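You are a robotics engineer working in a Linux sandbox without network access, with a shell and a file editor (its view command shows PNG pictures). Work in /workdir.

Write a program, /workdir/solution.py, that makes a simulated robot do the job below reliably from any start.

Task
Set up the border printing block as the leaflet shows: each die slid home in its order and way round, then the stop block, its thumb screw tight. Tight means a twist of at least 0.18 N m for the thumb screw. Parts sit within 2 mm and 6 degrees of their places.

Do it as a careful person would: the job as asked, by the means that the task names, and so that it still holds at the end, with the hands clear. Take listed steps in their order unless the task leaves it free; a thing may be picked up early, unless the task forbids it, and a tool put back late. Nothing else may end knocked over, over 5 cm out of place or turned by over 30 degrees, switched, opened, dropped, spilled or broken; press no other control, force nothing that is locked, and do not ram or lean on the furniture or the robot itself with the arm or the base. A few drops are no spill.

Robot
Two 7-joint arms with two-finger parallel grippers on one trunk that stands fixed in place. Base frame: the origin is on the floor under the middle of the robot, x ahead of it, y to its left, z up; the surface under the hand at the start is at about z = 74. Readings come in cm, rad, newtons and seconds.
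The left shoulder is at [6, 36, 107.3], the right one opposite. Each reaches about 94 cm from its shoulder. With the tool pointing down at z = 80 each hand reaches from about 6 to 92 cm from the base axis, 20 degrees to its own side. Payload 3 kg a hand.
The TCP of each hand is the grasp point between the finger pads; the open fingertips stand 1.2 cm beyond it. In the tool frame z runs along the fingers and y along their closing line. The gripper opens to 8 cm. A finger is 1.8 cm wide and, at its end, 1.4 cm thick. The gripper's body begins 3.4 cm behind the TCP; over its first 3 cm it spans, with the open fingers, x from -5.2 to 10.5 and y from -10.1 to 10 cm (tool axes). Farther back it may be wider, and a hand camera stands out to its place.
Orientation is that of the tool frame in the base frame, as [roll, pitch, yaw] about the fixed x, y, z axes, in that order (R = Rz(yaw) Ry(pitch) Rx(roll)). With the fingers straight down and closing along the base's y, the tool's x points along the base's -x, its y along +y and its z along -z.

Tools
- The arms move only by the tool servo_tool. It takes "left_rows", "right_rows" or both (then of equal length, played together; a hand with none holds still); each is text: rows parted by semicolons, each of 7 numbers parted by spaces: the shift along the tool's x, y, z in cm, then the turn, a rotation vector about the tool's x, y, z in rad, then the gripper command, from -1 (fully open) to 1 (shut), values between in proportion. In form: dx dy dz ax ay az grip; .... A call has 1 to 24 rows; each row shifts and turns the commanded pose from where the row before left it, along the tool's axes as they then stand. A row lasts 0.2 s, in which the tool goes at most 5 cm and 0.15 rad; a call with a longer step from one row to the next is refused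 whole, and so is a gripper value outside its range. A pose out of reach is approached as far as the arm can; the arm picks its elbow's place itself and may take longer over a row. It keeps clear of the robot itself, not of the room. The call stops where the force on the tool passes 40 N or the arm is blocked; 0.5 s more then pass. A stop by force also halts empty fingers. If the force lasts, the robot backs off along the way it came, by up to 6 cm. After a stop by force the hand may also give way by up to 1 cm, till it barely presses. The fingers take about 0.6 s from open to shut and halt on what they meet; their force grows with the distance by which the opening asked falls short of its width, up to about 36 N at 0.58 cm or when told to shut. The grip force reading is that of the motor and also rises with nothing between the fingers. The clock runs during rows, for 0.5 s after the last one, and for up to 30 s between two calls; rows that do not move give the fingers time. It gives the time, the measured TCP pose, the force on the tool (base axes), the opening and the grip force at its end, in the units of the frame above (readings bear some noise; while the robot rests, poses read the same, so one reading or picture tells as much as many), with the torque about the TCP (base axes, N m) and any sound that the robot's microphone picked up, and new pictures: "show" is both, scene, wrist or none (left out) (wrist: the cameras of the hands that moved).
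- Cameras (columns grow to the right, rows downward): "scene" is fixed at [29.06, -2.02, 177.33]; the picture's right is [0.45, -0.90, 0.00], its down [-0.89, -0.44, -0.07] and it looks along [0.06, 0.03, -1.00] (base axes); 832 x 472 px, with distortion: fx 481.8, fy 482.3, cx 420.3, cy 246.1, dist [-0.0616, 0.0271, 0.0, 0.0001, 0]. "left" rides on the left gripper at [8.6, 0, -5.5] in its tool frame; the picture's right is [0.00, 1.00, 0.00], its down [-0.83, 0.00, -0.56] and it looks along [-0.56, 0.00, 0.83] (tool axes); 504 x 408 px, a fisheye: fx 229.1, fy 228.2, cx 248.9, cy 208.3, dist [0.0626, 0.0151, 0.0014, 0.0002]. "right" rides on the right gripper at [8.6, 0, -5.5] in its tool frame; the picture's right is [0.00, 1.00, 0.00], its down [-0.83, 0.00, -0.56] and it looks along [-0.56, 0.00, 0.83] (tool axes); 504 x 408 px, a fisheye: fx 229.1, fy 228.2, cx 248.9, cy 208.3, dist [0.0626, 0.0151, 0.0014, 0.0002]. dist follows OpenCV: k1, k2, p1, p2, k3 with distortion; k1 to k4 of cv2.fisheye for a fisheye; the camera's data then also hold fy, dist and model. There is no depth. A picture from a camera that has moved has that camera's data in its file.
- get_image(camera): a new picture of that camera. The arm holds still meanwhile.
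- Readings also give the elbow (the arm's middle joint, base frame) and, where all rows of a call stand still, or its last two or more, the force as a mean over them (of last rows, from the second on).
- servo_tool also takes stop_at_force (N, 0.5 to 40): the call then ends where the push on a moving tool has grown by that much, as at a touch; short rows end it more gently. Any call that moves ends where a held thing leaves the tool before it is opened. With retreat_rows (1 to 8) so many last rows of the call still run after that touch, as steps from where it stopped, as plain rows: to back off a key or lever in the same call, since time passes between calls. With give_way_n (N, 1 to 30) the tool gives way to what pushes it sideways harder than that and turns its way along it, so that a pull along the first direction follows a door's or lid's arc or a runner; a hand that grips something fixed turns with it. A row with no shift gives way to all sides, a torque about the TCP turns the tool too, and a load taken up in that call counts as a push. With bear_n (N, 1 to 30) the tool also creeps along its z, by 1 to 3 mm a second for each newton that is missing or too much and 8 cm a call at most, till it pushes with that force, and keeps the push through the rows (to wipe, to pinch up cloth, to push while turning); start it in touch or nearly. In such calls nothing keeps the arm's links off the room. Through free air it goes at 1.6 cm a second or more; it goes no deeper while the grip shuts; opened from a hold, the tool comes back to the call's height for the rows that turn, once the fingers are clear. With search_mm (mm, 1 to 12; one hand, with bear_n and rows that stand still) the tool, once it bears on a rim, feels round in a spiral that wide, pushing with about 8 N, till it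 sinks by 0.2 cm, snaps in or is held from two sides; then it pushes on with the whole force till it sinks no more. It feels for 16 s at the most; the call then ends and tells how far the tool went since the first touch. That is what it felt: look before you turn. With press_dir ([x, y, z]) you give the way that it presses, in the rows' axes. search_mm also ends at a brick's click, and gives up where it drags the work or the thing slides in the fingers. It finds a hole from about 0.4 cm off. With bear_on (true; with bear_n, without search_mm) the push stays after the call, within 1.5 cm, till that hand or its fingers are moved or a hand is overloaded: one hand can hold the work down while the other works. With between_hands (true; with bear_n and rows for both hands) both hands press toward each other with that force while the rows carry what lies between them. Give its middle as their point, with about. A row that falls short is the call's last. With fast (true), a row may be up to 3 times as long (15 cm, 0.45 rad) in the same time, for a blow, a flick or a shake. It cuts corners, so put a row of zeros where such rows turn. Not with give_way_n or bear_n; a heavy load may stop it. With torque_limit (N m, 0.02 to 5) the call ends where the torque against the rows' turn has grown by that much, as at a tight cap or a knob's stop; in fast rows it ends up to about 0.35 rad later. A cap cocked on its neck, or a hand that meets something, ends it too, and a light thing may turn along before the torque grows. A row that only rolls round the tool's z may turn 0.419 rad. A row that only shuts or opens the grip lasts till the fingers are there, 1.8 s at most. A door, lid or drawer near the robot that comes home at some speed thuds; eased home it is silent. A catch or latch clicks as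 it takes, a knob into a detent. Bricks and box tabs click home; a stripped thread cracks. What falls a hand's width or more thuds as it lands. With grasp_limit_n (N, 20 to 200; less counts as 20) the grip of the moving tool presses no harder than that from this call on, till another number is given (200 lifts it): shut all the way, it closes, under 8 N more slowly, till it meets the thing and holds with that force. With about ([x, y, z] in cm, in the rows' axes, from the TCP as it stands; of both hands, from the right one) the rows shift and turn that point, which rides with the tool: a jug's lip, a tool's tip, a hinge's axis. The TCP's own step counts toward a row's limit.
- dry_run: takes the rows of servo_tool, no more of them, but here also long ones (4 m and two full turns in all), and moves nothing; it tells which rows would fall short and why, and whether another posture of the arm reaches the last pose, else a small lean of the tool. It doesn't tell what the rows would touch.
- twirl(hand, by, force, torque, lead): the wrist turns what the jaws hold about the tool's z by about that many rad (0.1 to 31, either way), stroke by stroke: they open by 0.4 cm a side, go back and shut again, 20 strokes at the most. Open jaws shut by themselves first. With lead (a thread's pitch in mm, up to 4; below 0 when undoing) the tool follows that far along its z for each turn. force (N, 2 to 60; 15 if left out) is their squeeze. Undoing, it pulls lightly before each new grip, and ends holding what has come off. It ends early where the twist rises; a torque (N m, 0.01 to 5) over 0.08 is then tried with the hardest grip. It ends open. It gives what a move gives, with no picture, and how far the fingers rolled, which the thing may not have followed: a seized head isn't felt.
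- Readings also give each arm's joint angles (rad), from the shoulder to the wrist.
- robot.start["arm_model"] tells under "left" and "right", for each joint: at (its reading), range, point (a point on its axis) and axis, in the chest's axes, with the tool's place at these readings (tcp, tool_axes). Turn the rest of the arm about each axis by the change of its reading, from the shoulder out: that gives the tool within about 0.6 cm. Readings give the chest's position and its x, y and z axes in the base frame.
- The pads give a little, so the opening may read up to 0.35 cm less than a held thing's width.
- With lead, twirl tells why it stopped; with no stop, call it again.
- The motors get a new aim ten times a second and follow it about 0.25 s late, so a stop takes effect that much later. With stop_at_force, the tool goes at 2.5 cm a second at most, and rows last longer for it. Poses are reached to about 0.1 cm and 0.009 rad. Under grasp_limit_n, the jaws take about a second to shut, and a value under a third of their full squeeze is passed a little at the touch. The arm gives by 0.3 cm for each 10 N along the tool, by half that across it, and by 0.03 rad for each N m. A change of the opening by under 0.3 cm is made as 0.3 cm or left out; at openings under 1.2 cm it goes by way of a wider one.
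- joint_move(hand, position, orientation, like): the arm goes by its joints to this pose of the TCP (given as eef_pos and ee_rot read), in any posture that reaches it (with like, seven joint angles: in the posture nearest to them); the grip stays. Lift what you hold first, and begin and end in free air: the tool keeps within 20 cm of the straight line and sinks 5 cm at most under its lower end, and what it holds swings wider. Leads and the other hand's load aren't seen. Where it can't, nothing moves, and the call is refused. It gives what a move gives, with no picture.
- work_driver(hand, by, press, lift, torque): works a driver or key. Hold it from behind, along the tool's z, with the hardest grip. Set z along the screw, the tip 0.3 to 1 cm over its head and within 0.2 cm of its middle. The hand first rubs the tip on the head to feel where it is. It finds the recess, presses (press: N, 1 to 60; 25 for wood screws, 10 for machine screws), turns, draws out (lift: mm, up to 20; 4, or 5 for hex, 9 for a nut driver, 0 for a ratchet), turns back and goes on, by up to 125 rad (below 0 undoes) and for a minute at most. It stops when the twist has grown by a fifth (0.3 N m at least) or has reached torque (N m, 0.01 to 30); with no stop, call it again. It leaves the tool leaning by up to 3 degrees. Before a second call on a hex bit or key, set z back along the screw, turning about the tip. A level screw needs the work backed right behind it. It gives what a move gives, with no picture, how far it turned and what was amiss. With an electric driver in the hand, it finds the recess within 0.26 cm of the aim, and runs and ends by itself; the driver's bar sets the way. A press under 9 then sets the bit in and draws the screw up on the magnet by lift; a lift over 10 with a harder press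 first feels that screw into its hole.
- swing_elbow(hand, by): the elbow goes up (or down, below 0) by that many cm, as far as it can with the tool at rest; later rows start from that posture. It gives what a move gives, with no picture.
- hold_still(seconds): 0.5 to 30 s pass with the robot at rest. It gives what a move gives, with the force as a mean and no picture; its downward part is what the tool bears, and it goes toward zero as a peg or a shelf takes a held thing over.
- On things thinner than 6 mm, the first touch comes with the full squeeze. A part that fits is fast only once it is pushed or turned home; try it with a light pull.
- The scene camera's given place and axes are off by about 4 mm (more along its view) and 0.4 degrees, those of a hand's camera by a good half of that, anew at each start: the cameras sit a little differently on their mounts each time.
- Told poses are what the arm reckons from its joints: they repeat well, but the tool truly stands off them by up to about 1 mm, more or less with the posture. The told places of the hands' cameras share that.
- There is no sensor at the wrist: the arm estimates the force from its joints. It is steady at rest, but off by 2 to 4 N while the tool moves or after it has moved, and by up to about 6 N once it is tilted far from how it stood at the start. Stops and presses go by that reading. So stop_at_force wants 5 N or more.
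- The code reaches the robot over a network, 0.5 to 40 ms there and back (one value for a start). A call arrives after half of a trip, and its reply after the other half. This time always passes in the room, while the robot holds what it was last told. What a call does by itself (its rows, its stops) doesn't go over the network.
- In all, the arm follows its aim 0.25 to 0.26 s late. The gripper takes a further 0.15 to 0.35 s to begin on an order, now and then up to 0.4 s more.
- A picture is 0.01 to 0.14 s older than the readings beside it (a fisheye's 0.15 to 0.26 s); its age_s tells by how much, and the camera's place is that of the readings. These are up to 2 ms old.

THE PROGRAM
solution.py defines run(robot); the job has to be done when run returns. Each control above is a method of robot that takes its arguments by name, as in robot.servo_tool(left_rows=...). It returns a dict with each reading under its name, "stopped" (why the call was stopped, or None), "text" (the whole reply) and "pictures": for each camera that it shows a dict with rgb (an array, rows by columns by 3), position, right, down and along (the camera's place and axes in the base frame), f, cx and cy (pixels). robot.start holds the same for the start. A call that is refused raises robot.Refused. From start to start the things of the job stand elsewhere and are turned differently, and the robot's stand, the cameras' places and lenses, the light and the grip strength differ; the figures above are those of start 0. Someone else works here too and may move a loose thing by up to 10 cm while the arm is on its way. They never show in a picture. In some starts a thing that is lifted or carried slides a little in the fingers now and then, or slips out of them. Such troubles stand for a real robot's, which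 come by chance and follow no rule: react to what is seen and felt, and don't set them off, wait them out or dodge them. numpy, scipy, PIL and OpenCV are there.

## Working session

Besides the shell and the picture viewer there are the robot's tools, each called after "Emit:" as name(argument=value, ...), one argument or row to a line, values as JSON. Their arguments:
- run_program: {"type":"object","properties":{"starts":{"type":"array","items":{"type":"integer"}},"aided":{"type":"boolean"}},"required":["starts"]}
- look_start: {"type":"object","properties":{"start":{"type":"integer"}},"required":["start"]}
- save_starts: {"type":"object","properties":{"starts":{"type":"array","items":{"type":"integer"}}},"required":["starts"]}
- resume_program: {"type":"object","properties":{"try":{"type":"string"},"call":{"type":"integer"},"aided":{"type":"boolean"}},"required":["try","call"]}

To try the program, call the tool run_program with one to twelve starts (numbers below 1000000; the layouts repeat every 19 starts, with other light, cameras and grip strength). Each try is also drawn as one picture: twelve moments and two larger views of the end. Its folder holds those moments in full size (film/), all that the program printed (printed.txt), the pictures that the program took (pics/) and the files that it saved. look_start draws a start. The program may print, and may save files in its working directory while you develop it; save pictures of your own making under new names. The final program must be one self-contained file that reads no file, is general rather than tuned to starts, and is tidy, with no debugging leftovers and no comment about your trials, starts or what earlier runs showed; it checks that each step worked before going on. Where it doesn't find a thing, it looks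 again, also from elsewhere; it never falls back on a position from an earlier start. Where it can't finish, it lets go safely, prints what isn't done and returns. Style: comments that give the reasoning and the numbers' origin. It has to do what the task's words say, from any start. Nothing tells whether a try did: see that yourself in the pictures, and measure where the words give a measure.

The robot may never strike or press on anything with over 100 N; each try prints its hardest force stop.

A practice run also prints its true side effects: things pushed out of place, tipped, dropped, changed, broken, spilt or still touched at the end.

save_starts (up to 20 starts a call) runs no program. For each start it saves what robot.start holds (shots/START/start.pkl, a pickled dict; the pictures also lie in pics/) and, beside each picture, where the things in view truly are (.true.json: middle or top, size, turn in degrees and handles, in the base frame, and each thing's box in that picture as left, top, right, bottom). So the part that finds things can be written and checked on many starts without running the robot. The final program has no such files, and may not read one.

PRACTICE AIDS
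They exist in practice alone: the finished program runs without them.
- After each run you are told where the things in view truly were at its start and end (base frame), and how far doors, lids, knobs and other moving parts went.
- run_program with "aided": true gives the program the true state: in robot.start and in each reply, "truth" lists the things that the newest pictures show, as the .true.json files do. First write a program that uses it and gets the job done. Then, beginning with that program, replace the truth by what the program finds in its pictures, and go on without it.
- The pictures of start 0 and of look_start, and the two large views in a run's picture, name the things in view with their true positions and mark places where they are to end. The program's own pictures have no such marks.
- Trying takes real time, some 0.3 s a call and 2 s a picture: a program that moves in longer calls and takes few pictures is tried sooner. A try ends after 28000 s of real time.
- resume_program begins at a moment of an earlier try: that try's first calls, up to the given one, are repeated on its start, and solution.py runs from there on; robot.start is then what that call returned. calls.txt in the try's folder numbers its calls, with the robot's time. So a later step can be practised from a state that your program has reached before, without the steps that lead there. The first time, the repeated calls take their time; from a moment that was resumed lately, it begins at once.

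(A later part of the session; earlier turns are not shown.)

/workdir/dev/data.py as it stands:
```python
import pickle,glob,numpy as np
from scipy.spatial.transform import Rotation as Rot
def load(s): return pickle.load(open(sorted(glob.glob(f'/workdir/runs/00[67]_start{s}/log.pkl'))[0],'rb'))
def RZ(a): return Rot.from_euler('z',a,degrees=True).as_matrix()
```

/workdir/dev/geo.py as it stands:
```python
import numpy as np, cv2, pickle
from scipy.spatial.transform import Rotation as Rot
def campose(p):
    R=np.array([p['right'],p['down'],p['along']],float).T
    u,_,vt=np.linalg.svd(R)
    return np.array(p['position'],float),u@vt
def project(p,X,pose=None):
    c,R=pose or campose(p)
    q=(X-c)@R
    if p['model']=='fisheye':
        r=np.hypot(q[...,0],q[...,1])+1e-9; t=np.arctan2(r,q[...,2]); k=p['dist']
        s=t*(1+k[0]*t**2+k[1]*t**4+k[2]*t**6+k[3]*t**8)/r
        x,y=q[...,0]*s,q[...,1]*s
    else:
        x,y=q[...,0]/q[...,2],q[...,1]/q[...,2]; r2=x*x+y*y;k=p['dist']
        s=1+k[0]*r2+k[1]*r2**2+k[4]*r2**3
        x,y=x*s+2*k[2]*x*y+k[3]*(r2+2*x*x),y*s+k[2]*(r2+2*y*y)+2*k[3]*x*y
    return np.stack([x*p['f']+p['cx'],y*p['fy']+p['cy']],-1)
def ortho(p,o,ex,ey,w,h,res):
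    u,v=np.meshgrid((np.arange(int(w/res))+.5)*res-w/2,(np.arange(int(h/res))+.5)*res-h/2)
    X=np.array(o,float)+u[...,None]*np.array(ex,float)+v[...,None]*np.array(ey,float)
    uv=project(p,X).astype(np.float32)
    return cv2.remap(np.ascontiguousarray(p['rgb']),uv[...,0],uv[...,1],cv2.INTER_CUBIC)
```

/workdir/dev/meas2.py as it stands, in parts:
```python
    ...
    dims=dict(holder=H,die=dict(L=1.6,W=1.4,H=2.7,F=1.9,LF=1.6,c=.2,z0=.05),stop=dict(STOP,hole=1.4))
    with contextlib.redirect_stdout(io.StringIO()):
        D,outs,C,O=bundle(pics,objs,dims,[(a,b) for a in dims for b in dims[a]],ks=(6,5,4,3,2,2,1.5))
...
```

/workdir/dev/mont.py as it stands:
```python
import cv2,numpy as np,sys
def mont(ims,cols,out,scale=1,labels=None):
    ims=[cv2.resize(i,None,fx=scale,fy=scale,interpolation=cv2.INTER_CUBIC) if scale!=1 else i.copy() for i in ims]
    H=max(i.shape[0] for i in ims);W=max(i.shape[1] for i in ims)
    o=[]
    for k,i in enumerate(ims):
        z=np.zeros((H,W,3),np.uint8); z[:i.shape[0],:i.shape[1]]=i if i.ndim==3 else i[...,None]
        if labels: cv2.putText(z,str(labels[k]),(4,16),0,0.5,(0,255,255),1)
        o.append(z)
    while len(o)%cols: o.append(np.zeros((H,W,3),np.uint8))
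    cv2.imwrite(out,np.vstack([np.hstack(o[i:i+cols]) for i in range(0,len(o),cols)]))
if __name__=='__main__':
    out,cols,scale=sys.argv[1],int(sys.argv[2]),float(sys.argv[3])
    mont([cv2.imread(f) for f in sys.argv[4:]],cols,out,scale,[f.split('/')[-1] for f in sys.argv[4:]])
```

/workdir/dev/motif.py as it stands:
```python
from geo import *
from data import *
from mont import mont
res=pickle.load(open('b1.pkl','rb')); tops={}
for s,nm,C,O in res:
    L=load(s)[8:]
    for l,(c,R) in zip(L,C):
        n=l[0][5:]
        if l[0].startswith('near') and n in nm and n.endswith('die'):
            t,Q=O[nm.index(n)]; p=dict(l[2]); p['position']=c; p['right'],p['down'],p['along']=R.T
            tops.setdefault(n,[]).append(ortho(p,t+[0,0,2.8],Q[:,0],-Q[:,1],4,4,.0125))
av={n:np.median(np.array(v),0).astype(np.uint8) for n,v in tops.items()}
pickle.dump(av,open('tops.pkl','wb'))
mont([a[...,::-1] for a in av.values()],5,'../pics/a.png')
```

View /workdir/pics/a.png

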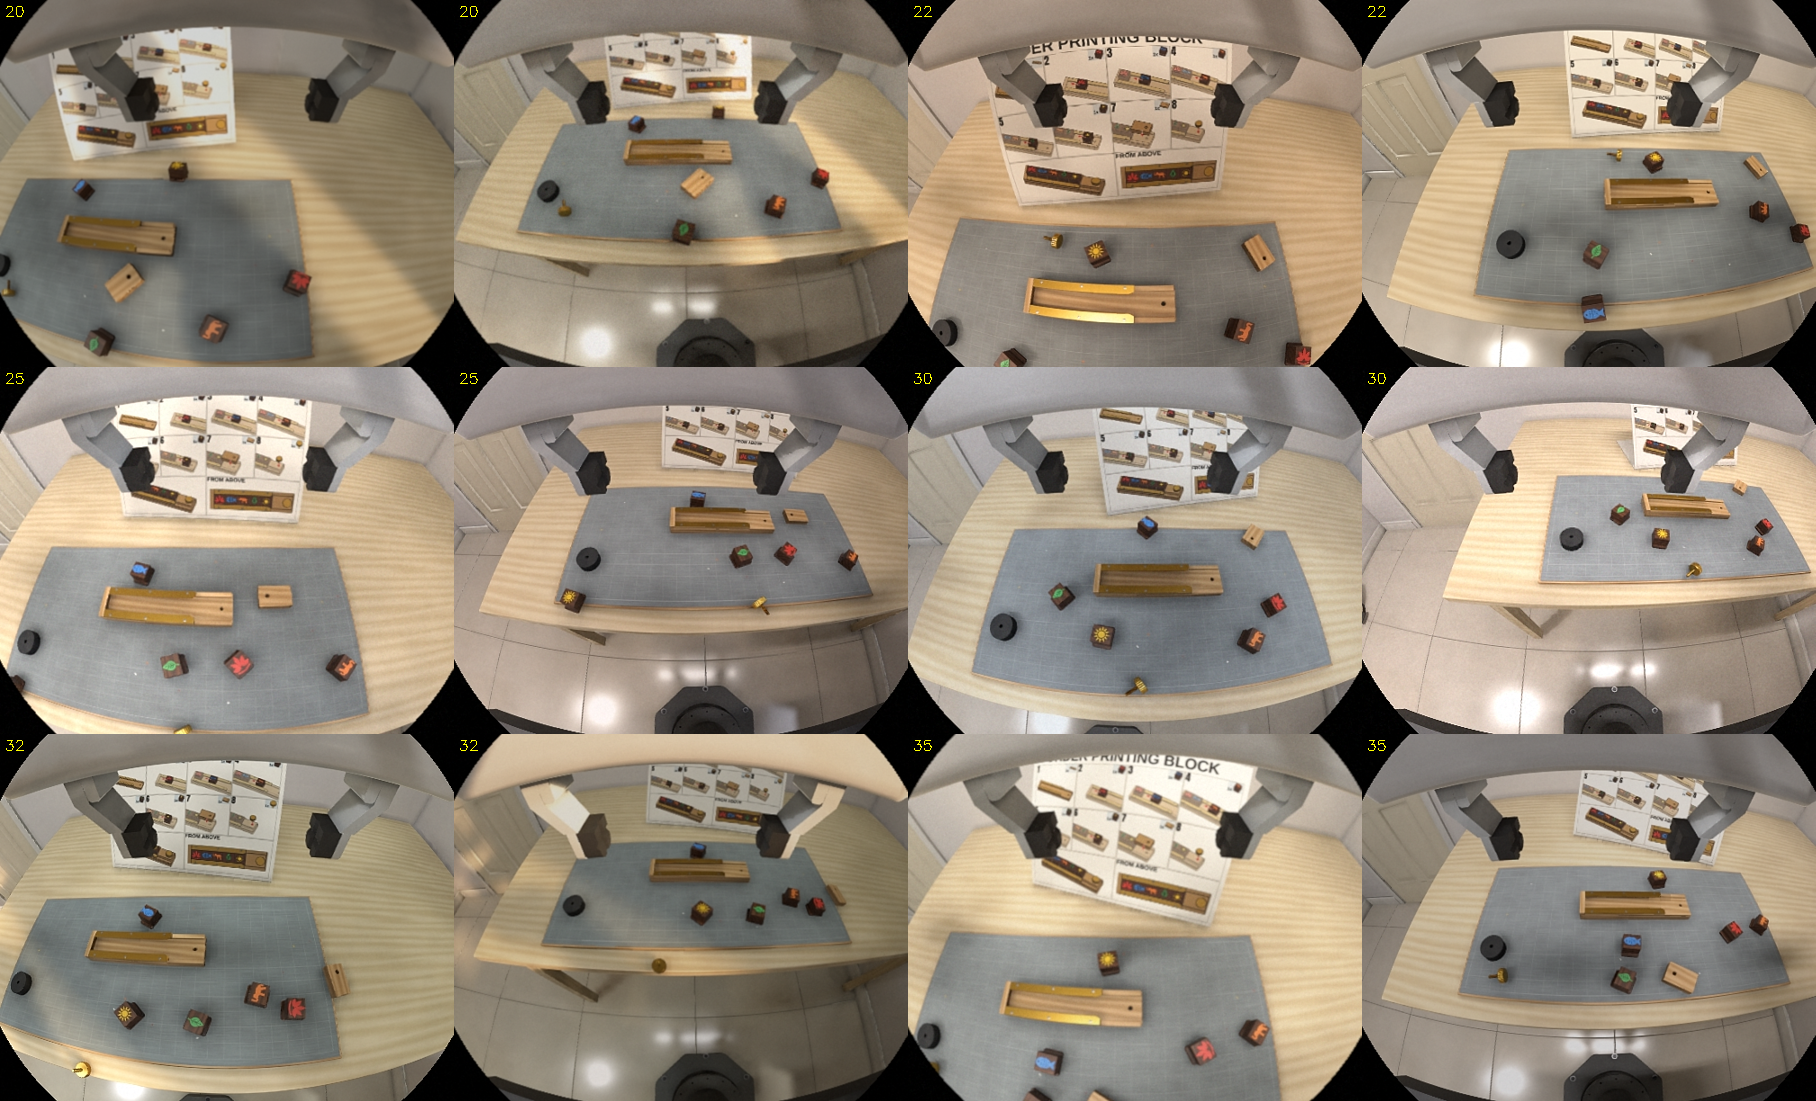

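```bash
cd /workdir/dev; export OMP_NUM_THREADS=1; sed -i 's/    with contextlib/    if "stop block" not in nm: del dims["stop"]\n    with contextlib/; s/^for a in allD\[0\].*/for a in allD[1]: print(a,{k:(round(float(np.median([D[a][k] for D in allD if a in D])),2),round(float(np.std([D[a][k] for D in allD if a in D])),2)) for k in allD[1][a]})/' meas2.py; time python3 meas2.py && python3 motif.py
```

```text
holder {'W': (2.79, 0.01), 'x0': (-11.59, 0.12), 'x1': (11.52, 0.05), 'floor': (1.47, 0.13), 'xe': (-10.62, 0.08), 'top': (2.32, 0.07), 'ch': (2.03, 0.01), 'xl': (5.4, 0.04), 'xw': (11.41, 0.07), 'low': (1.73, 0.08), 'lip0': (2.05, 0.0), 'lip1': (2.3, 0.06), 'gap': (1.46, 0.01), 'xc': (4.66, 0.04), 'yc': (1.8, 0.02), 'r1': (-9.22, 0.05), 'r2': (-2.6, 0.05), 'r3': (4.0, 0.05), 'ry': (2.4, 0.09), 'rr': (0.16, 0.04), 'hole': (9.75, 0.06), 'hr': (0.32, 0.02)}
die {'L': (1.58, 0.01), 'W': (1.39, 0.01), 'H': (2.71, 0.05), 'F': (1.88, 0.02), 'LF': (1.59, 0.02), 'c': (0.21, 0.02), 'z0': (0.04, 0.05)}
stop {'L': (2.89, 0.01), 'W': (1.89, 0.02), 'H': (0.67, 0.07), 'hole': (1.41, 0.02), 'hr': (0.33, 0.01)}
real	0m48.698s
user	0m52.993s
sys	0m1.758s
```

```bash
cd /workdir; ls; ls dev runs; cat dev/base.py dev/geo.py dev/mont.py dev/data.py
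```

```text
dev
pics
runs
shots
solution.py
start0
dev:
b0.pkl
b1.pkl
base.py
data.py
ex1.py
ex2.py
ex3.py
ex4.py
fit0.py
geo.py
meas1.py
meas2.py
mont.py
motif.py
tops.pkl

runs:
002_start1
003_start0
004_start0
005_start0
006_start19
006_start20
006_start21
006_start22
006_start23
006_start24
006_start25
006_start26
006_start27
006_start28
007_start29
007_start30
007_start31
007_start32
007_start33
007_start34
007_start35
007_start36
007_start37
import numpy as np, cv2, pickle, time
from scipy.spatial.transform import Rotation as Rot
def Rz(a): return Rot.from_euler('z',a).as_matrix()
def Ry(a): return Rot.from_euler('y',a).as_matrix()
def Rx(a): return Rot.from_euler('x',a).as_matrix()
DOWN=np.diag([-1.,1,-1])
CAM=np.array([8.6,0,-5.5])
CAMR=np.array([[0,1,0],[-0.8275,0,-0.5615],[-0.5615,0,0.8275]]).T
class Dev:
    def __init__(s,robot):
        s.r=robot; s.last=dict(robot.start); s.grip={'left':-1,'right':-1}; s.log=[]
        s.truth={t['name']:t for t in robot.start.get('truth',[])} if isinstance(robot.start.get('truth',[]),list) else robot.start.get('truth')
    def upd(s,o):
        s.last.update(o); return o
    def pose(s,h):
        return np.array(s.last[h+'_eef_pos'],float), Rot.from_euler('xyz',s.last[h+'_ee_rot']).as_matrix()
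    def rows(s,h,p1,R1,step=4.0,astep=0.14,start=None):
        p0,R0=start or s.pose(h)
        rv=Rot.from_matrix(R0.T@R1).as_rotvec()
        n=int(max(1,np.ceil(np.linalg.norm(p1-p0)/step),np.ceil(np.linalg.norm(rv)/astep)))
        out=[];R=R0
        for i in range(n):
            d=R.T@(p1-p0)/n
            out.append(list(d)+list(rv/n)+[s.grip[h]])
            R=R@Rot.from_rotvec(rv/n).as_matrix()
        return out
    def servo(s,h,rows,**kw):
        o=None
        for i in range(0,len(rows),24):
            o=s.upd(s.r.servo_tool(**{h+'_rows':'; '.join(' '.join('%.5f'%v for v in r) for r in rows[i:i+24])},**kw))
            if o['stopped']: print('STOP',o['stopped']); break
        return o
    def go(s,h,p,R,step=4.0,**kw):
        o=s.servo(h,s.rows(h,np.array(p,float),R,step),**kw)
        q,Q=s.pose(h)
        print('go',h,np.round(p,2),'err',np.round(q-p,2),np.round(Rot.from_matrix(Q@R.T).as_rotvec(),3),'F',o.get(h+'_ft_force'),'t',o.get('clock'))
        return o
    def camgo(s,h,target,R,dist):
        c=np.array(target)-R@CAMR[:,2]*dist
        return s.go(h,c-R@CAM,R)
    def pic(s,c,tag=''):
        o=s.r.get_image(camera=c)
        p=o['pictures'][c]; s.log.append((tag,c,p,{k:v for k,v in s.last.items() if k not in('pictures',)},o.get('truth')))
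        return p
    def dump(s): pickle.dump(s.log,open('log.pkl','wb'))
import numpy as np, cv2, pickle
from scipy.spatial.transform import Rotation as Rot
def campose(p):
    R=np.array([p['right'],p['down'],p['along']],float).T
    u,_,vt=np.linalg.svd(R)
    return np.array(p['position'],float),u@vt
def project(p,X,pose=None):
    c,R=pose or campose(p)
    q=(X-c)@R
    if p['model']=='fisheye':
        r=np.hypot(q[...,0],q[...,1])+1e-9; t=np.arctan2(r,q[...,2]); k=p['dist']
        s=t*(1+k[0]*t**2+k[1]*t**4+k[2]*t**6+k[3]*t**8)/r
        x,y=q[...,0]*s,q[...,1]*s
    else:
        x,y=q[...,0]/q[...,2],q[...,1]/q[...,2]; r2=x*x+y*y;k=p['dist']
        s=1+k[0]*r2+k[1]*r2**2+k[4]*r2**3
        x,y=x*s+2*k[2]*x*y+k[3]*(r2+2*x*x),y*s+k[2]*(r2+2*y*y)+2*k[3]*x*y
    return np.stack([x*p['f']+p['cx'],y*p['fy']+p['cy']],-1)
def ortho(p,o,ex,ey,w,h,res):
    u,v=np.meshgrid((np.arange(int(w/res))+.5)*res-w/2,(np.arange(int(h/res))+.5)*res-h/2)
    X=np.array(o,float)+u[...,None]*np.array(ex,float)+v[...,None]*np.array(ey,float)
    uv=project(p,X).astype(np.float32)
    return cv2.remap(np.ascontiguousarray(p['rgb']),uv[...,0],uv[...,1],cv2.INTER_CUBIC)
import cv2,numpy as np,sys
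def mont(ims,cols,out,scale=1,labels=None):
    ims=[cv2.resize(i,None,fx=scale,fy=scale,interpolation=cv2.INTER_CUBIC) if scale!=1 else i.copy() for i in ims]
    H=max(i.shape[0] for i in ims);W=max(i.shape[1] for i in ims)
    o=[]
    for k,i in enumerate(ims):
        z=np.zeros((H,W,3),np.uint8); z[:i.shape[0],:i.shape[1]]=i if i.ndim==3 else i[...,None]
        if labels: cv2.putText(z,str(labels[k]),(4,16),0,0.5,(0,255,255),1)
        o.append(z)
    while len(o)%cols: o.append(np.zeros((H,W,3),np.uint8))
    cv2.imwrite(out,np.vstack([np.hstack(o[i:i+cols]) for i in range(0,len(o),cols)]))
if __name__=='__main__':
    out,cols,scale=sys.argv[1],int(sys.argv[2]),float(sys.argv[3])
    mont([cv2.imread(f) for f in sys.argv[4:]],cols,out,scale,[f.split('/')[-1] for f in sys.argv[4:]])
import pickle,glob,numpy as np
from scipy.spatial.transform import Rotation as Rot
def load(s): return pickle.load(open(sorted(glob.glob(f'/workdir/runs/00[67]_start{s}/log.pkl'))[0],'rb'))
def RZ(a): return Rot.from_euler('z',a,degrees=True).as_matrix()
```

```bash
cd /workdir; cat dev/fit0.py; cat dev/meas2.py dev/motif.py; cat dev/ex4.py
```

```text
# development only: parametric edge fit, to measure the parts
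import numpy as np, cv2, pickle
from scipy.spatial.transform import Rotation as Rot
from geo import *
def unit(v): return v/(np.linalg.norm(v,axis=-1,keepdims=True)+1e-12)
class M:
    def __init__(s): s.solids=[]; s.P=[];s.T=[];s.A=[];s.B=[];s.S=[]
    def edge(s,a,b,n1,n2,n,smooth=False):
        a,b=np.array(a,float),np.array(b,float)
        for t in (np.arange(n)+.5)/n*.9+.05:
            s.P.append(a+(b-a)*t); s.T.append(unit(b-a)); s.A.append(n1); s.B.append(n2); s.S.append(smooth)
    def prism(s,xy,z0,z1,ns,nz,smooth=False,top=True,bot=True):
        xy=np.array(xy,float); k=len(xy); d=np.roll(xy,-1,0)-xy
        N=unit(np.c_[d[:,1],-d[:,0],np.zeros(k)]); up=np.array([0,0,1.])
        s.solids.append((np.vstack([N,up,-up]),np.r_[(N[:,:2]*xy).sum(1),z1,-z0]))
        for i in range(k):
            j=(i+1)%k; n=ns[i%len(ns)]
            if top: s.edge([*xy[i],z1],[*xy[j],z1],N[i],up,n)
            if bot: s.edge([*xy[i],z0],[*xy[j],z0],N[i],-up,n)
            s.edge([*xy[j],z0],[*xy[j],z1],N[i],N[j],nz,smooth)
    def box(s,x0,x1,y0,y1,z0,z1,ns,nz,**k): s.prism([(x0,y0),(x1,y0),(x1,y1),(x0,y1)],z0,z1,ns,nz,**k)
    def ring(s,c,r,n=12):
        up=np.array([0,0,1.])
        for a in np.arange(n)*2*np.pi/n:
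            s.P.append(np.array(c)+r*np.array([np.cos(a),np.sin(a),0])); s.T.append(np.array([-np.sin(a),np.cos(a),0])); s.A.append(up); s.B.append(up); s.S.append(False)
    def done(s):
        for k in 'PTABS': setattr(s,k,np.array(getattr(s,k)))
        return s
    def visible(s,c):
        v=c-s.P; a=(s.A*v).sum(1)>0; b=(s.B*v).sum(1)>0
        ok=np.where(s.S,a!=b,a|b)
        o=s.P+unit(v)*.06
        for N,d in s.solids:
            f0=o@N.T-d+.015; df=v@N.T
            with np.errstate(all='ignore'): t=-f0/df
            lo=np.where(df<0,t,0).max(1).clip(0); hi=np.where(df>0,t,1).min(1).clip(None,1)
            ok&=~(lo<hi)
        return ok
def circ(r,n=32): return [(r*np.cos(a),r*np.sin(a)) for a in np.arange(n)*2*np.pi/n]
def holder(d):
    m=M(); W=d['W']
    m.box(d['x0'],d['x1'],-W,W,0,d['floor'],(40,12),3)
    m.box(d['x0'],d['xe'],-W,W,d['floor'],d['top'],(2,12),3,bot=False)
    for s in (1,-1):
        y=sorted((s*d['ch'],s*W))
        m.box(d['xl'],d['xw'],*y,d['floor'],d['low'],(14,2),1,bot=True)
        m.box(d['xe'],d['xl'],*y,d['floor'],d['lip0'],(0,0),1,bot=False,top=False)
        q=[(d['xe'],d['gap']),(d['xc'],d['gap']),(d['xl'],d['yc']),(d['xl'],W),(d['xe'],W)]
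        ns=[30,3,3,30,3]
        if s<0: q=[(x,-y) for x,y in q][::-1]; ns=[30,3,3,30,3]
        m.prism(q,d['lip0'],d['lip1'],ns,0,bot=False)
        for x in ('r1','r2','r3'): m.ring([d[x],s*d['ry'],d['lip1']+.03],d['rr'],8)
    m.ring([d['hole'],0,d['floor']],d['hr'],16)
    return m.done()
HOLDER=dict(W=2.8,x0=-11.6,x1=11.6,floor=1.2,xe=-10.6,top=2.4,ch=1.97,xl=5.3,xw=11.5,low=1.5,lip0=1.8,lip1=2.0,gap=1.45,xc=4.6,yc=1.8,r1=-9.3,r2=-2.7,r3=3.9,ry=2.4,rr=.2,hole=9.7,hr=.33)
def die(d):
    m=M(); a=d['L']; f=d['F']; c=d['c']
    m.box(-a,a,-d['W'],d['W'],d['fz'],d['H'],(10,10),7,bot=False)
    a=d['LF']
    m.prism([(-a+c,-f),(a-c,-f),(a,-f+c),(a,f-c),(a-c,f),(-a+c,f),(-a,f-c),(-a,-f+c)],0,d['fz'],(8,1,8,1),1)
    return m.done()
DIE=dict(L=1.6,W=1.4,H=2.8,F=1.9,LF=1.6,c=.2,fz=.5)
def stop(d):
    m=M(); m.box(-d['L'],d['L'],-d['W'],d['W'],-d['H'],d['H'],(16,12),4); m.ring([d['hole'],0,d['H']],d['hr'],16); return m.done()
STOP=dict(L=2.9,W=1.9,H=.75,hole=1.2,hr=.35)
def screw(d):
    m=M(); m.prism(circ(d['R']),d['neck'],d['top'],(1,),5,True); m.prism(circ(d['r'],16),d['tip'],d['neck'],(1,),10,True,top=False); return m.done()
SCREW=dict(R=1.3,neck=.6,top=1.6,tip=-1.6,r=.25)
def rest(d):
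    m=M(); m.prism(circ(d['R']),0,d['H'],(1,),5,True); m.ring([0,0,d['H']],d['hr']); return m.done()
REST=dict(R=2.4,H=1.8,hr=.35)
def handmask():
    m=np.zeros((408,504),np.uint8); cv2.circle(m,(249,208),270,1,-1)
    for s in (1,-1):
        cv2.fillPoly(m,[np.array([(252+s*x,y) for x,y in [(0,370),(70,368),(128,358),(122,330),(72,322),(70,268),(118,266),(178,335),(260,325),(260,408),(0,408)]])],0)
    return m
HM=handmask()
def search(im,uv,n,k):
    o=np.arange(-k-1,k+1.01,.5); t=np.c_[-n[:,1],n[:,0]]
    pr=0
    for s in (-1,0,1):
        q=(uv[:,None]+o[None,:,None]*n[:,None]+s*t[:,None]).astype(np.float32)
        pr=pr+cv2.remap(im,q[...,0],q[...,1],cv2.INTER_CUBIC)/3
    g=np.linalg.norm(pr[:,2:]-pr[:,:-2],axis=2); o=o[1:-1]
    pk=(g[:,1:-1]>=g[:,2:])&(g[:,1:-1]>g[:,:-2])
    sc=np.where(pk,g[:,1:-1]*np.exp(-.5*(o[1:-1]/(.7*k))**2),0)
    j=sc.argmax(1)+1; r=np.arange(len(uv)); a,b,c=g[r,j-1],g[r,j],g[r,j+1]
    off=o[j]+.5*np.clip(.5*(a-c)/(a-2*b+c-1e-9),-.5,.5)
    return off,np.where(sc.max(1)>0,b,0)
def bundle(pics,objs,dims,free,ks=(6,5,4,3,2,2,1.5,1.5),pv=(.04,.001),draw=None):
    # objs: list of [builder,dimkey,pos,R,sig(6)]
    cams=sorted({c for c,_ in pics})
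    x=np.zeros(6*len(cams)+6*len(pics)+6*len(objs)+len(free))
    sig=np.r_[np.tile([.25]*3+[.004]*3,len(cams)),np.tile([pv[0]]*3+[pv[1]]*3,len(pics)),np.concatenate([o[4] for o in objs]),[.15]*len(free)]
    iv=6*len(cams); io=iv+6*len(pics); idm=io+6*len(objs)
    ims=[p['rgb'].astype(np.float32) for _,p in pics]
    def models(x):
        D={k:dict(v) for k,v in dims.items()}
        for j,(a,b) in enumerate(free): D[a][b]+=x[idm+j]
        return D
    def cam(x,i):
        c,R=campose(pics[i][1]); k=6*cams.index(pics[i][0]); e=x[k:k+6]+x[iv+6*i:iv+6*i+6]
        return c+R@e[:3],R@Rot.from_rotvec(e[3:]).as_matrix()
    def obj(x,j):
        e=x[io+6*j:io+6*j+6]; return objs[j][2]+e[:3],Rot.from_rotvec(e[3:]).as_matrix()@objs[j][3]
    for it,k in enumerate(ks):
        H=np.diag(1/sig**2); b=-x/sig**2; D=models(x); allr=[]
        MM={o[1]:o[0](D[o[1]]) for o in objs}; dM={}
        for j,(a,nm) in enumerate(free):
            d=dict(D[a]); d[nm]+=1e-3; f=[o[0] for o in objs if o[1]==a][0]; dM[j]=(f(d).P-MM[a].P)/1e-3
        outs=[]
        for i,(cn,p) in enumerate(pics):
            c,R=cam(x,i); vis=cv2.resize(np.ascontiguousarray(p['rgb'][...,::-1]),None,fx=3,fy=3,interpolation=cv2.INTER_CUBIC)
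            for j,o in enumerate(objs):
                m=MM[o[1]]; t,Q=obj(x,j)
                if np.linalg.norm(t-c)>(26 if o[1]=='holder' else 20): continue
                ok=m.visible((c-t)@Q); X=m.P@Q.T+t; uv=project(p,X,(c,R))
                ok&=(uv[:,0]>4)&(uv[:,0]<499)&(uv[:,1]>4)&(uv[:,1]<403)
                ok[ok]&=HM[uv[ok,1].astype(int),uv[ok,0].astype(int)]>0
                if ok.sum()<10: continue
                X=X[ok];uv=uv[ok]
                J=np.stack([(project(p,X+e*1e-3,(c,R))-uv)/1e-3 for e in np.eye(3)],-1)
                tg=unit(np.einsum('nij,nj->ni',J,m.T[ok]@Q.T)); n=np.c_[-tg[:,1],tg[:,0]]
                off,g=search(ims[i],uv,n,k); G=np.einsum('ni,nij->nj',n,J)
                w=(g/(g+15))**2*(g>4)/(1+(off/(.35*k))**2)/.6**2
                A=np.zeros((len(X),len(x)))
                cj=np.c_[-G@R,-np.cross(X-c,G)@R]; kk=6*cams.index(cn)
                A[:,kk:kk+6]=cj; A[:,iv+6*i:iv+6*i+6]=cj
                A[:,io+6*j:io+6*j+6]=np.c_[G,np.cross(X-t,G)]
                for q,(a,nm) in enumerate(free):
                    if a==o[1]: A[:,idm+q]=((dM[q][ok]@Q.T)*G).sum(1)
                H+=A.T@(A*w[:,None]); b+=A.T@(w*off); allr.append(off[g>10])
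                for u in uv: cv2.circle(vis,(int((u[0]*3+1)*16),int((u[1]*3+1)*16)),14,(0,255,0),-1,cv2.LINE_AA,4)
            outs.append(vis)
        x+=np.linalg.solve(H,b); r=np.concatenate(allr)
    sd=np.sqrt(np.diag(np.linalg.inv(H))); print('n',len(r),'med',np.median(abs(r)))
    for k,c in enumerate(cams): print(c,x[6*k:6*k+6].round(4),sd[6*k:6*k+6].round(4))
    print('views',x[iv:io].reshape(-1,6).std(0).round(4))
    for j,o in enumerate(objs):
        t,Q=obj(x,j); print(o[1],t.round(2),Rot.from_matrix(Q).as_euler('ZYX',degrees=True).round(1))
    D=models(x)
    for a in D: print(a,{k:round(float(v),3) for k,v in D[a].items()})
    return D,outs,[cam(x,i) for i in range(len(pics))],[obj(x,j) for j in range(len(objs))]
from fit0 import *
import fit0
from data import *
from mont import mont
import io,contextlib
def die2(d):
    m=M(); a=d['L']; f=d['F']; c=d['c']
    m.box(-a,a,-d['W'],d['W'],.55,d['H'],(10,10),7,bot=False)
    a=d['LF']
    m.prism([(-a+c,-f),(a-c,-f),(a,-f+c),(a,f-c),(a-c,f),(-a+c,f),(-a,f-c),(-a,-f+c)],d['z0'],d['z0']+.45,(8,1,8,1),1)
    return m.done()
H=dict(HOLDER,floor=1.4,low=1.7,lip0=2.05,lip1=2.3,top=2.4,ch=2.0,xl=5.4,xw=11.4,r1=-9.2,r2=-2.6,r3=4.0,hole=9.75)
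res=[];tops={};allD=[]
for s in range(19,38):
    L=load(s); T=L[-1][4]; T0=L[0][4]
    pics=[(l[1],l[2]) for l in L[8:]]
    if s==21: continue
    flat=[.04,.04,.02,.001,.001,.01]
    objs=[[holder,'holder',np.array(T['die holder']['centre'])-[0,0,1.2],RZ(-90),[.03,.03,.02,.001,.001,.002]]]; nm=['holder']
    for n,t in T.items():
        if n.endswith(' die') and t['tilt']==0: objs.append([die2,'die',np.array([*t['centre'][:2],74.8]),RZ(t['yaw']),flat]); nm.append(n)
        if n=='stop block' and t['tilt']==0: objs.append([stop,'stop',np.array([*t['centre'][:2],75.55]),RZ(t['yaw']),flat]); nm.append(n)
    dims=dict(holder=H,die=dict(L=1.6,W=1.4,H=2.7,F=1.9,LF=1.6,c=.2,z0=.05),stop=dict(STOP,hole=1.4))
    if "stop block" not in nm: del dims["stop"]
    with contextlib.redirect_stdout(io.StringIO()):
        D,outs,C,O=bundle(pics,objs,dims,[(a,b) for a in dims for b in dims[a]],ks=(6,5,4,3,2,2,1.5))
    allD.append(D); res.append((s,nm,C,O))
for a in allD[1]: print(a,{k:(round(float(np.median([D[a][k] for D in allD if a in D])),2),round(float(np.std([D[a][k] for D in allD if a in D])),2)) for k in allD[1][a]})
pickle.dump(res,open('b1.pkl','wb'))
from geo import *
from data import *
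from mont import mont
res=pickle.load(open('b1.pkl','rb')); tops={}
for s,nm,C,O in res:
    L=load(s)[8:]
    for l,(c,R) in zip(L,C):
        n=l[0][5:]
        if l[0].startswith('near') and n in nm and n.endswith('die'):
            t,Q=O[nm.index(n)]; p=dict(l[2]); p['position']=c; p['right'],p['down'],p['along']=R.T
            tops.setdefault(n,[]).append(ortho(p,t+[0,0,2.8],Q[:,0],-Q[:,1],4,4,.0125))
av={n:np.median(np.array(v),0).astype(np.uint8) for n,v in tops.items()}
pickle.dump(av,open('tops.pkl','wb'))
mont([a[...,::-1] for a in av.values()],5,'../pics/a.png')
def run(robot):
    d=Dev(robot); truth={}
    def T(a): return Rz(np.radians(a))@DOWN
    def note(o):
        for t in o.get('truth',[]): truth[t['name']]=t
    note(robot.start)
    def fmt(rows): return '; '.join(' '.join('%.5f'%v for v in r) for r in rows)
    def both(goals,tag=None):
        rows={h:d.rows(h,np.array(p,float),R,4.8,.145) for h,(p,R) in goals.items()}
        n=max(len(r) for r in rows.values())+(2 if tag else 0)
        for h in rows: rows[h]+=[[0]*6+[-1]]*(n-len(rows[h]))
        for i in range(0,n,24):
            k={'show':'wrist'} if tag and i+24>=n else {}
            o=d.upd(robot.servo_tool(**{h+'_rows':fmt(r[i:i+24]) for h,r in rows.items()},**k))
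        note(o)
        if tag:
            for h in goals:
                p=o['pictures'][h] if h in o['pictures'] else robot.get_image(camera=h)['pictures'][h]
                d.log.append((tag,h,p,{k:v for k,v in d.last.items() if k not in('pictures','text','truth')},dict(truth)))
    for x,yl,yr in ((58,30,-10),(58,10,-30),(38,10,-30),(38,30,-10)):
        both({'left':([x,yl,104],DOWN),'right':([x,yr,104],DOWN)},'over')
    H=np.array(truth['die holder']['centre'])
    park={'left':([35,42,100],DOWN),'right':([35,-42,100],DOWN)}
    both(park)
    names=[n for n in truth if 'die' in n.split()[-1] or n in('stop block','thumb screw')]
    for h in ('left','right'):
        mine=[n for n in names if (truth[n]['centre'][1]>0)==(h=='left')]
        for n in sorted(mine,key=lambda n:truth[n]['centre'][0]):
            c=np.array(truth[n]['centre']); y=(truth[n]['yaw']+45)%90-45
            both({h:(c+[-1,0,13],DOWN)},'far '+n)
            c=np.array(truth[n]['centre'])
            both({h:(c+[0,0,5.5],T(y))},'near '+n)
        if h=='right': both({h:(H+[0,-8,9],T(90))},'holder')
        else: both({h:(H+[0,-8,9],T(-90))},'holder')
        both({h:park[h]})
    d.dump()
```

View /workdir/pics/a.png

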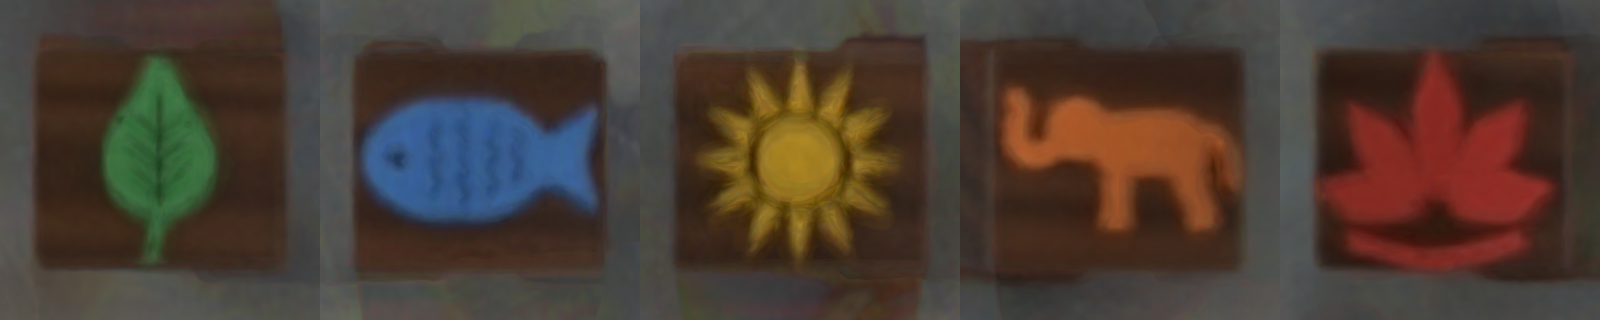

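```bash
cd /workdir/dev; cat > v1.py <<'E'
from data import *; from mont import mont; import sys
s=int(sys.argv[1]); L=load(s)
mont([l[2]['rgb'][...,::-1] for l in L[:8]],4,'../pics/a.png',1,[l[1] for l in L[:8]])
for n,t in L[0][4].items(): print(n,t)
print({k:(v if k!='rgb' else v.shape) for k,v in L[0][2].items()})
print(L[0][3].keys())
E
python v1.py 22
```

```text
lotus die {'name': 'lotus die', 'centre': [38.2, -35.6, 76.2], 'size': [3.2, 3.8, 2.9], 'yaw': -104.0, 'tilt': 0, 'foot_top_z': [74.8, 77.7]}
fish die {'name': 'fish die', 'centre': [29.3, 9.9, 76.1], 'size': [3.2, 3.8, 2.9], 'yaw': -82.0, 'tilt': 22, 'foot_top_z': [74.0, 78.2]}
elephant die {'name': 'elephant die', 'centre': [44.2, -25.6, 76.2], 'size': [3.2, 3.8, 2.9], 'yaw': 155.0, 'tilt': 0, 'foot_top_z': [74.8, 77.7]}
leaf die {'name': 'leaf die', 'centre': [38.1, 9.4, 76.2], 'size': [3.2, 3.8, 2.9], 'yaw': -120.0, 'tilt': 0, 'foot_top_z': [74.8, 77.7]}
sun die {'name': 'sun die', 'centre': [57.4, -3.3, 76.2], 'size': [3.2, 3.8, 2.9], 'yaw': 117.0, 'tilt': 0, 'foot_top_z': [74.8, 77.7]}
stop block {'name': 'stop block', 'centre': [56.7, -31.5, 75.5], 'size': [5.8, 3.8, 1.5], 'yaw': -156.0, 'tilt': 0, 'foot_top_z': [74.8, 76.3]}
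thumb screw {'name': 'thumb screw', 'centre': [59.4, 5.1, 76.1], 'size': [2.6, 2.6, 3.2], 'yaw': 83.0, 'tilt': 90, 'foot_top_z': [74.8, 77.4]}
die holder {'name': 'die holder', 'centre': [49.5, -4.0, 76.0], 'size': [23.2, 5.6, 2.4], 'yaw': -90.0, 'tilt': 0, 'foot_top_z': [74.8, 77.2]}
grey project board {'name': 'grey project board', 'centre': [46.5, -4.0, 74.4], 'size': [68.0, 33.0, 0.8], 'yaw': -90.0, 'tilt': 0, 'foot_top_z': [74.0, 74.8]}
screw rest {'name': 'screw rest', 'centre': [39.5, 24.0, 75.7], 'size': [4.8, 4.8, 1.8], 'yaw': -90.0, 'tilt': 0, 'foot_top_z': [74.8, 76.6]}
printing block leaflet {'name': 'printing block leaflet', 'centre': [78.2, -5.2, 87.3], 'size': [42.0, 19.3, 26.5], 'yaw': -84.0, 'tilt': 0, 'foot_top_z': [74.0, 100.5]}
{'position': array([ 49.47,  30.01, 109.53]), 'right': array([1.e-04, 1.e+00, 7.e-04]), 'down': array([ 8.280e-01, -5.000e-04,  5.608e-01]), 'along': array([ 5.608e-01,  5.000e-04, -8.280e-01]), 'f': 229.1, 'cx': 248.9, 'cy': 208.3, 'fy': 228.2, 'dist': array([0.0626, 0.0151, 0.0014, 0.0002]), 'model': 'fisheye', 'age_s': 0.189, 'rgb': (408, 504, 3)}
dict_keys(['stopped', 'clock', 'left_eef_pos', 'left_ee_rot', 'left_ft_force', 'left_torque', 'left_width', 'left_grip_force', 'left_joint angles', 'left_elbow', 'right_eef_pos', 'right_ee_rot', 'right_ft_force', 'right_torque', 'right_width', 'right_grip_force', 'right_joint angles', 'right_elbow', 'chest position', 'chest axes', 'arm_model', 'left_mean force', 'right_mean force', "left joints allow a turn about the tool's z of", "right joints allow a turn about the tool's z of"])
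```

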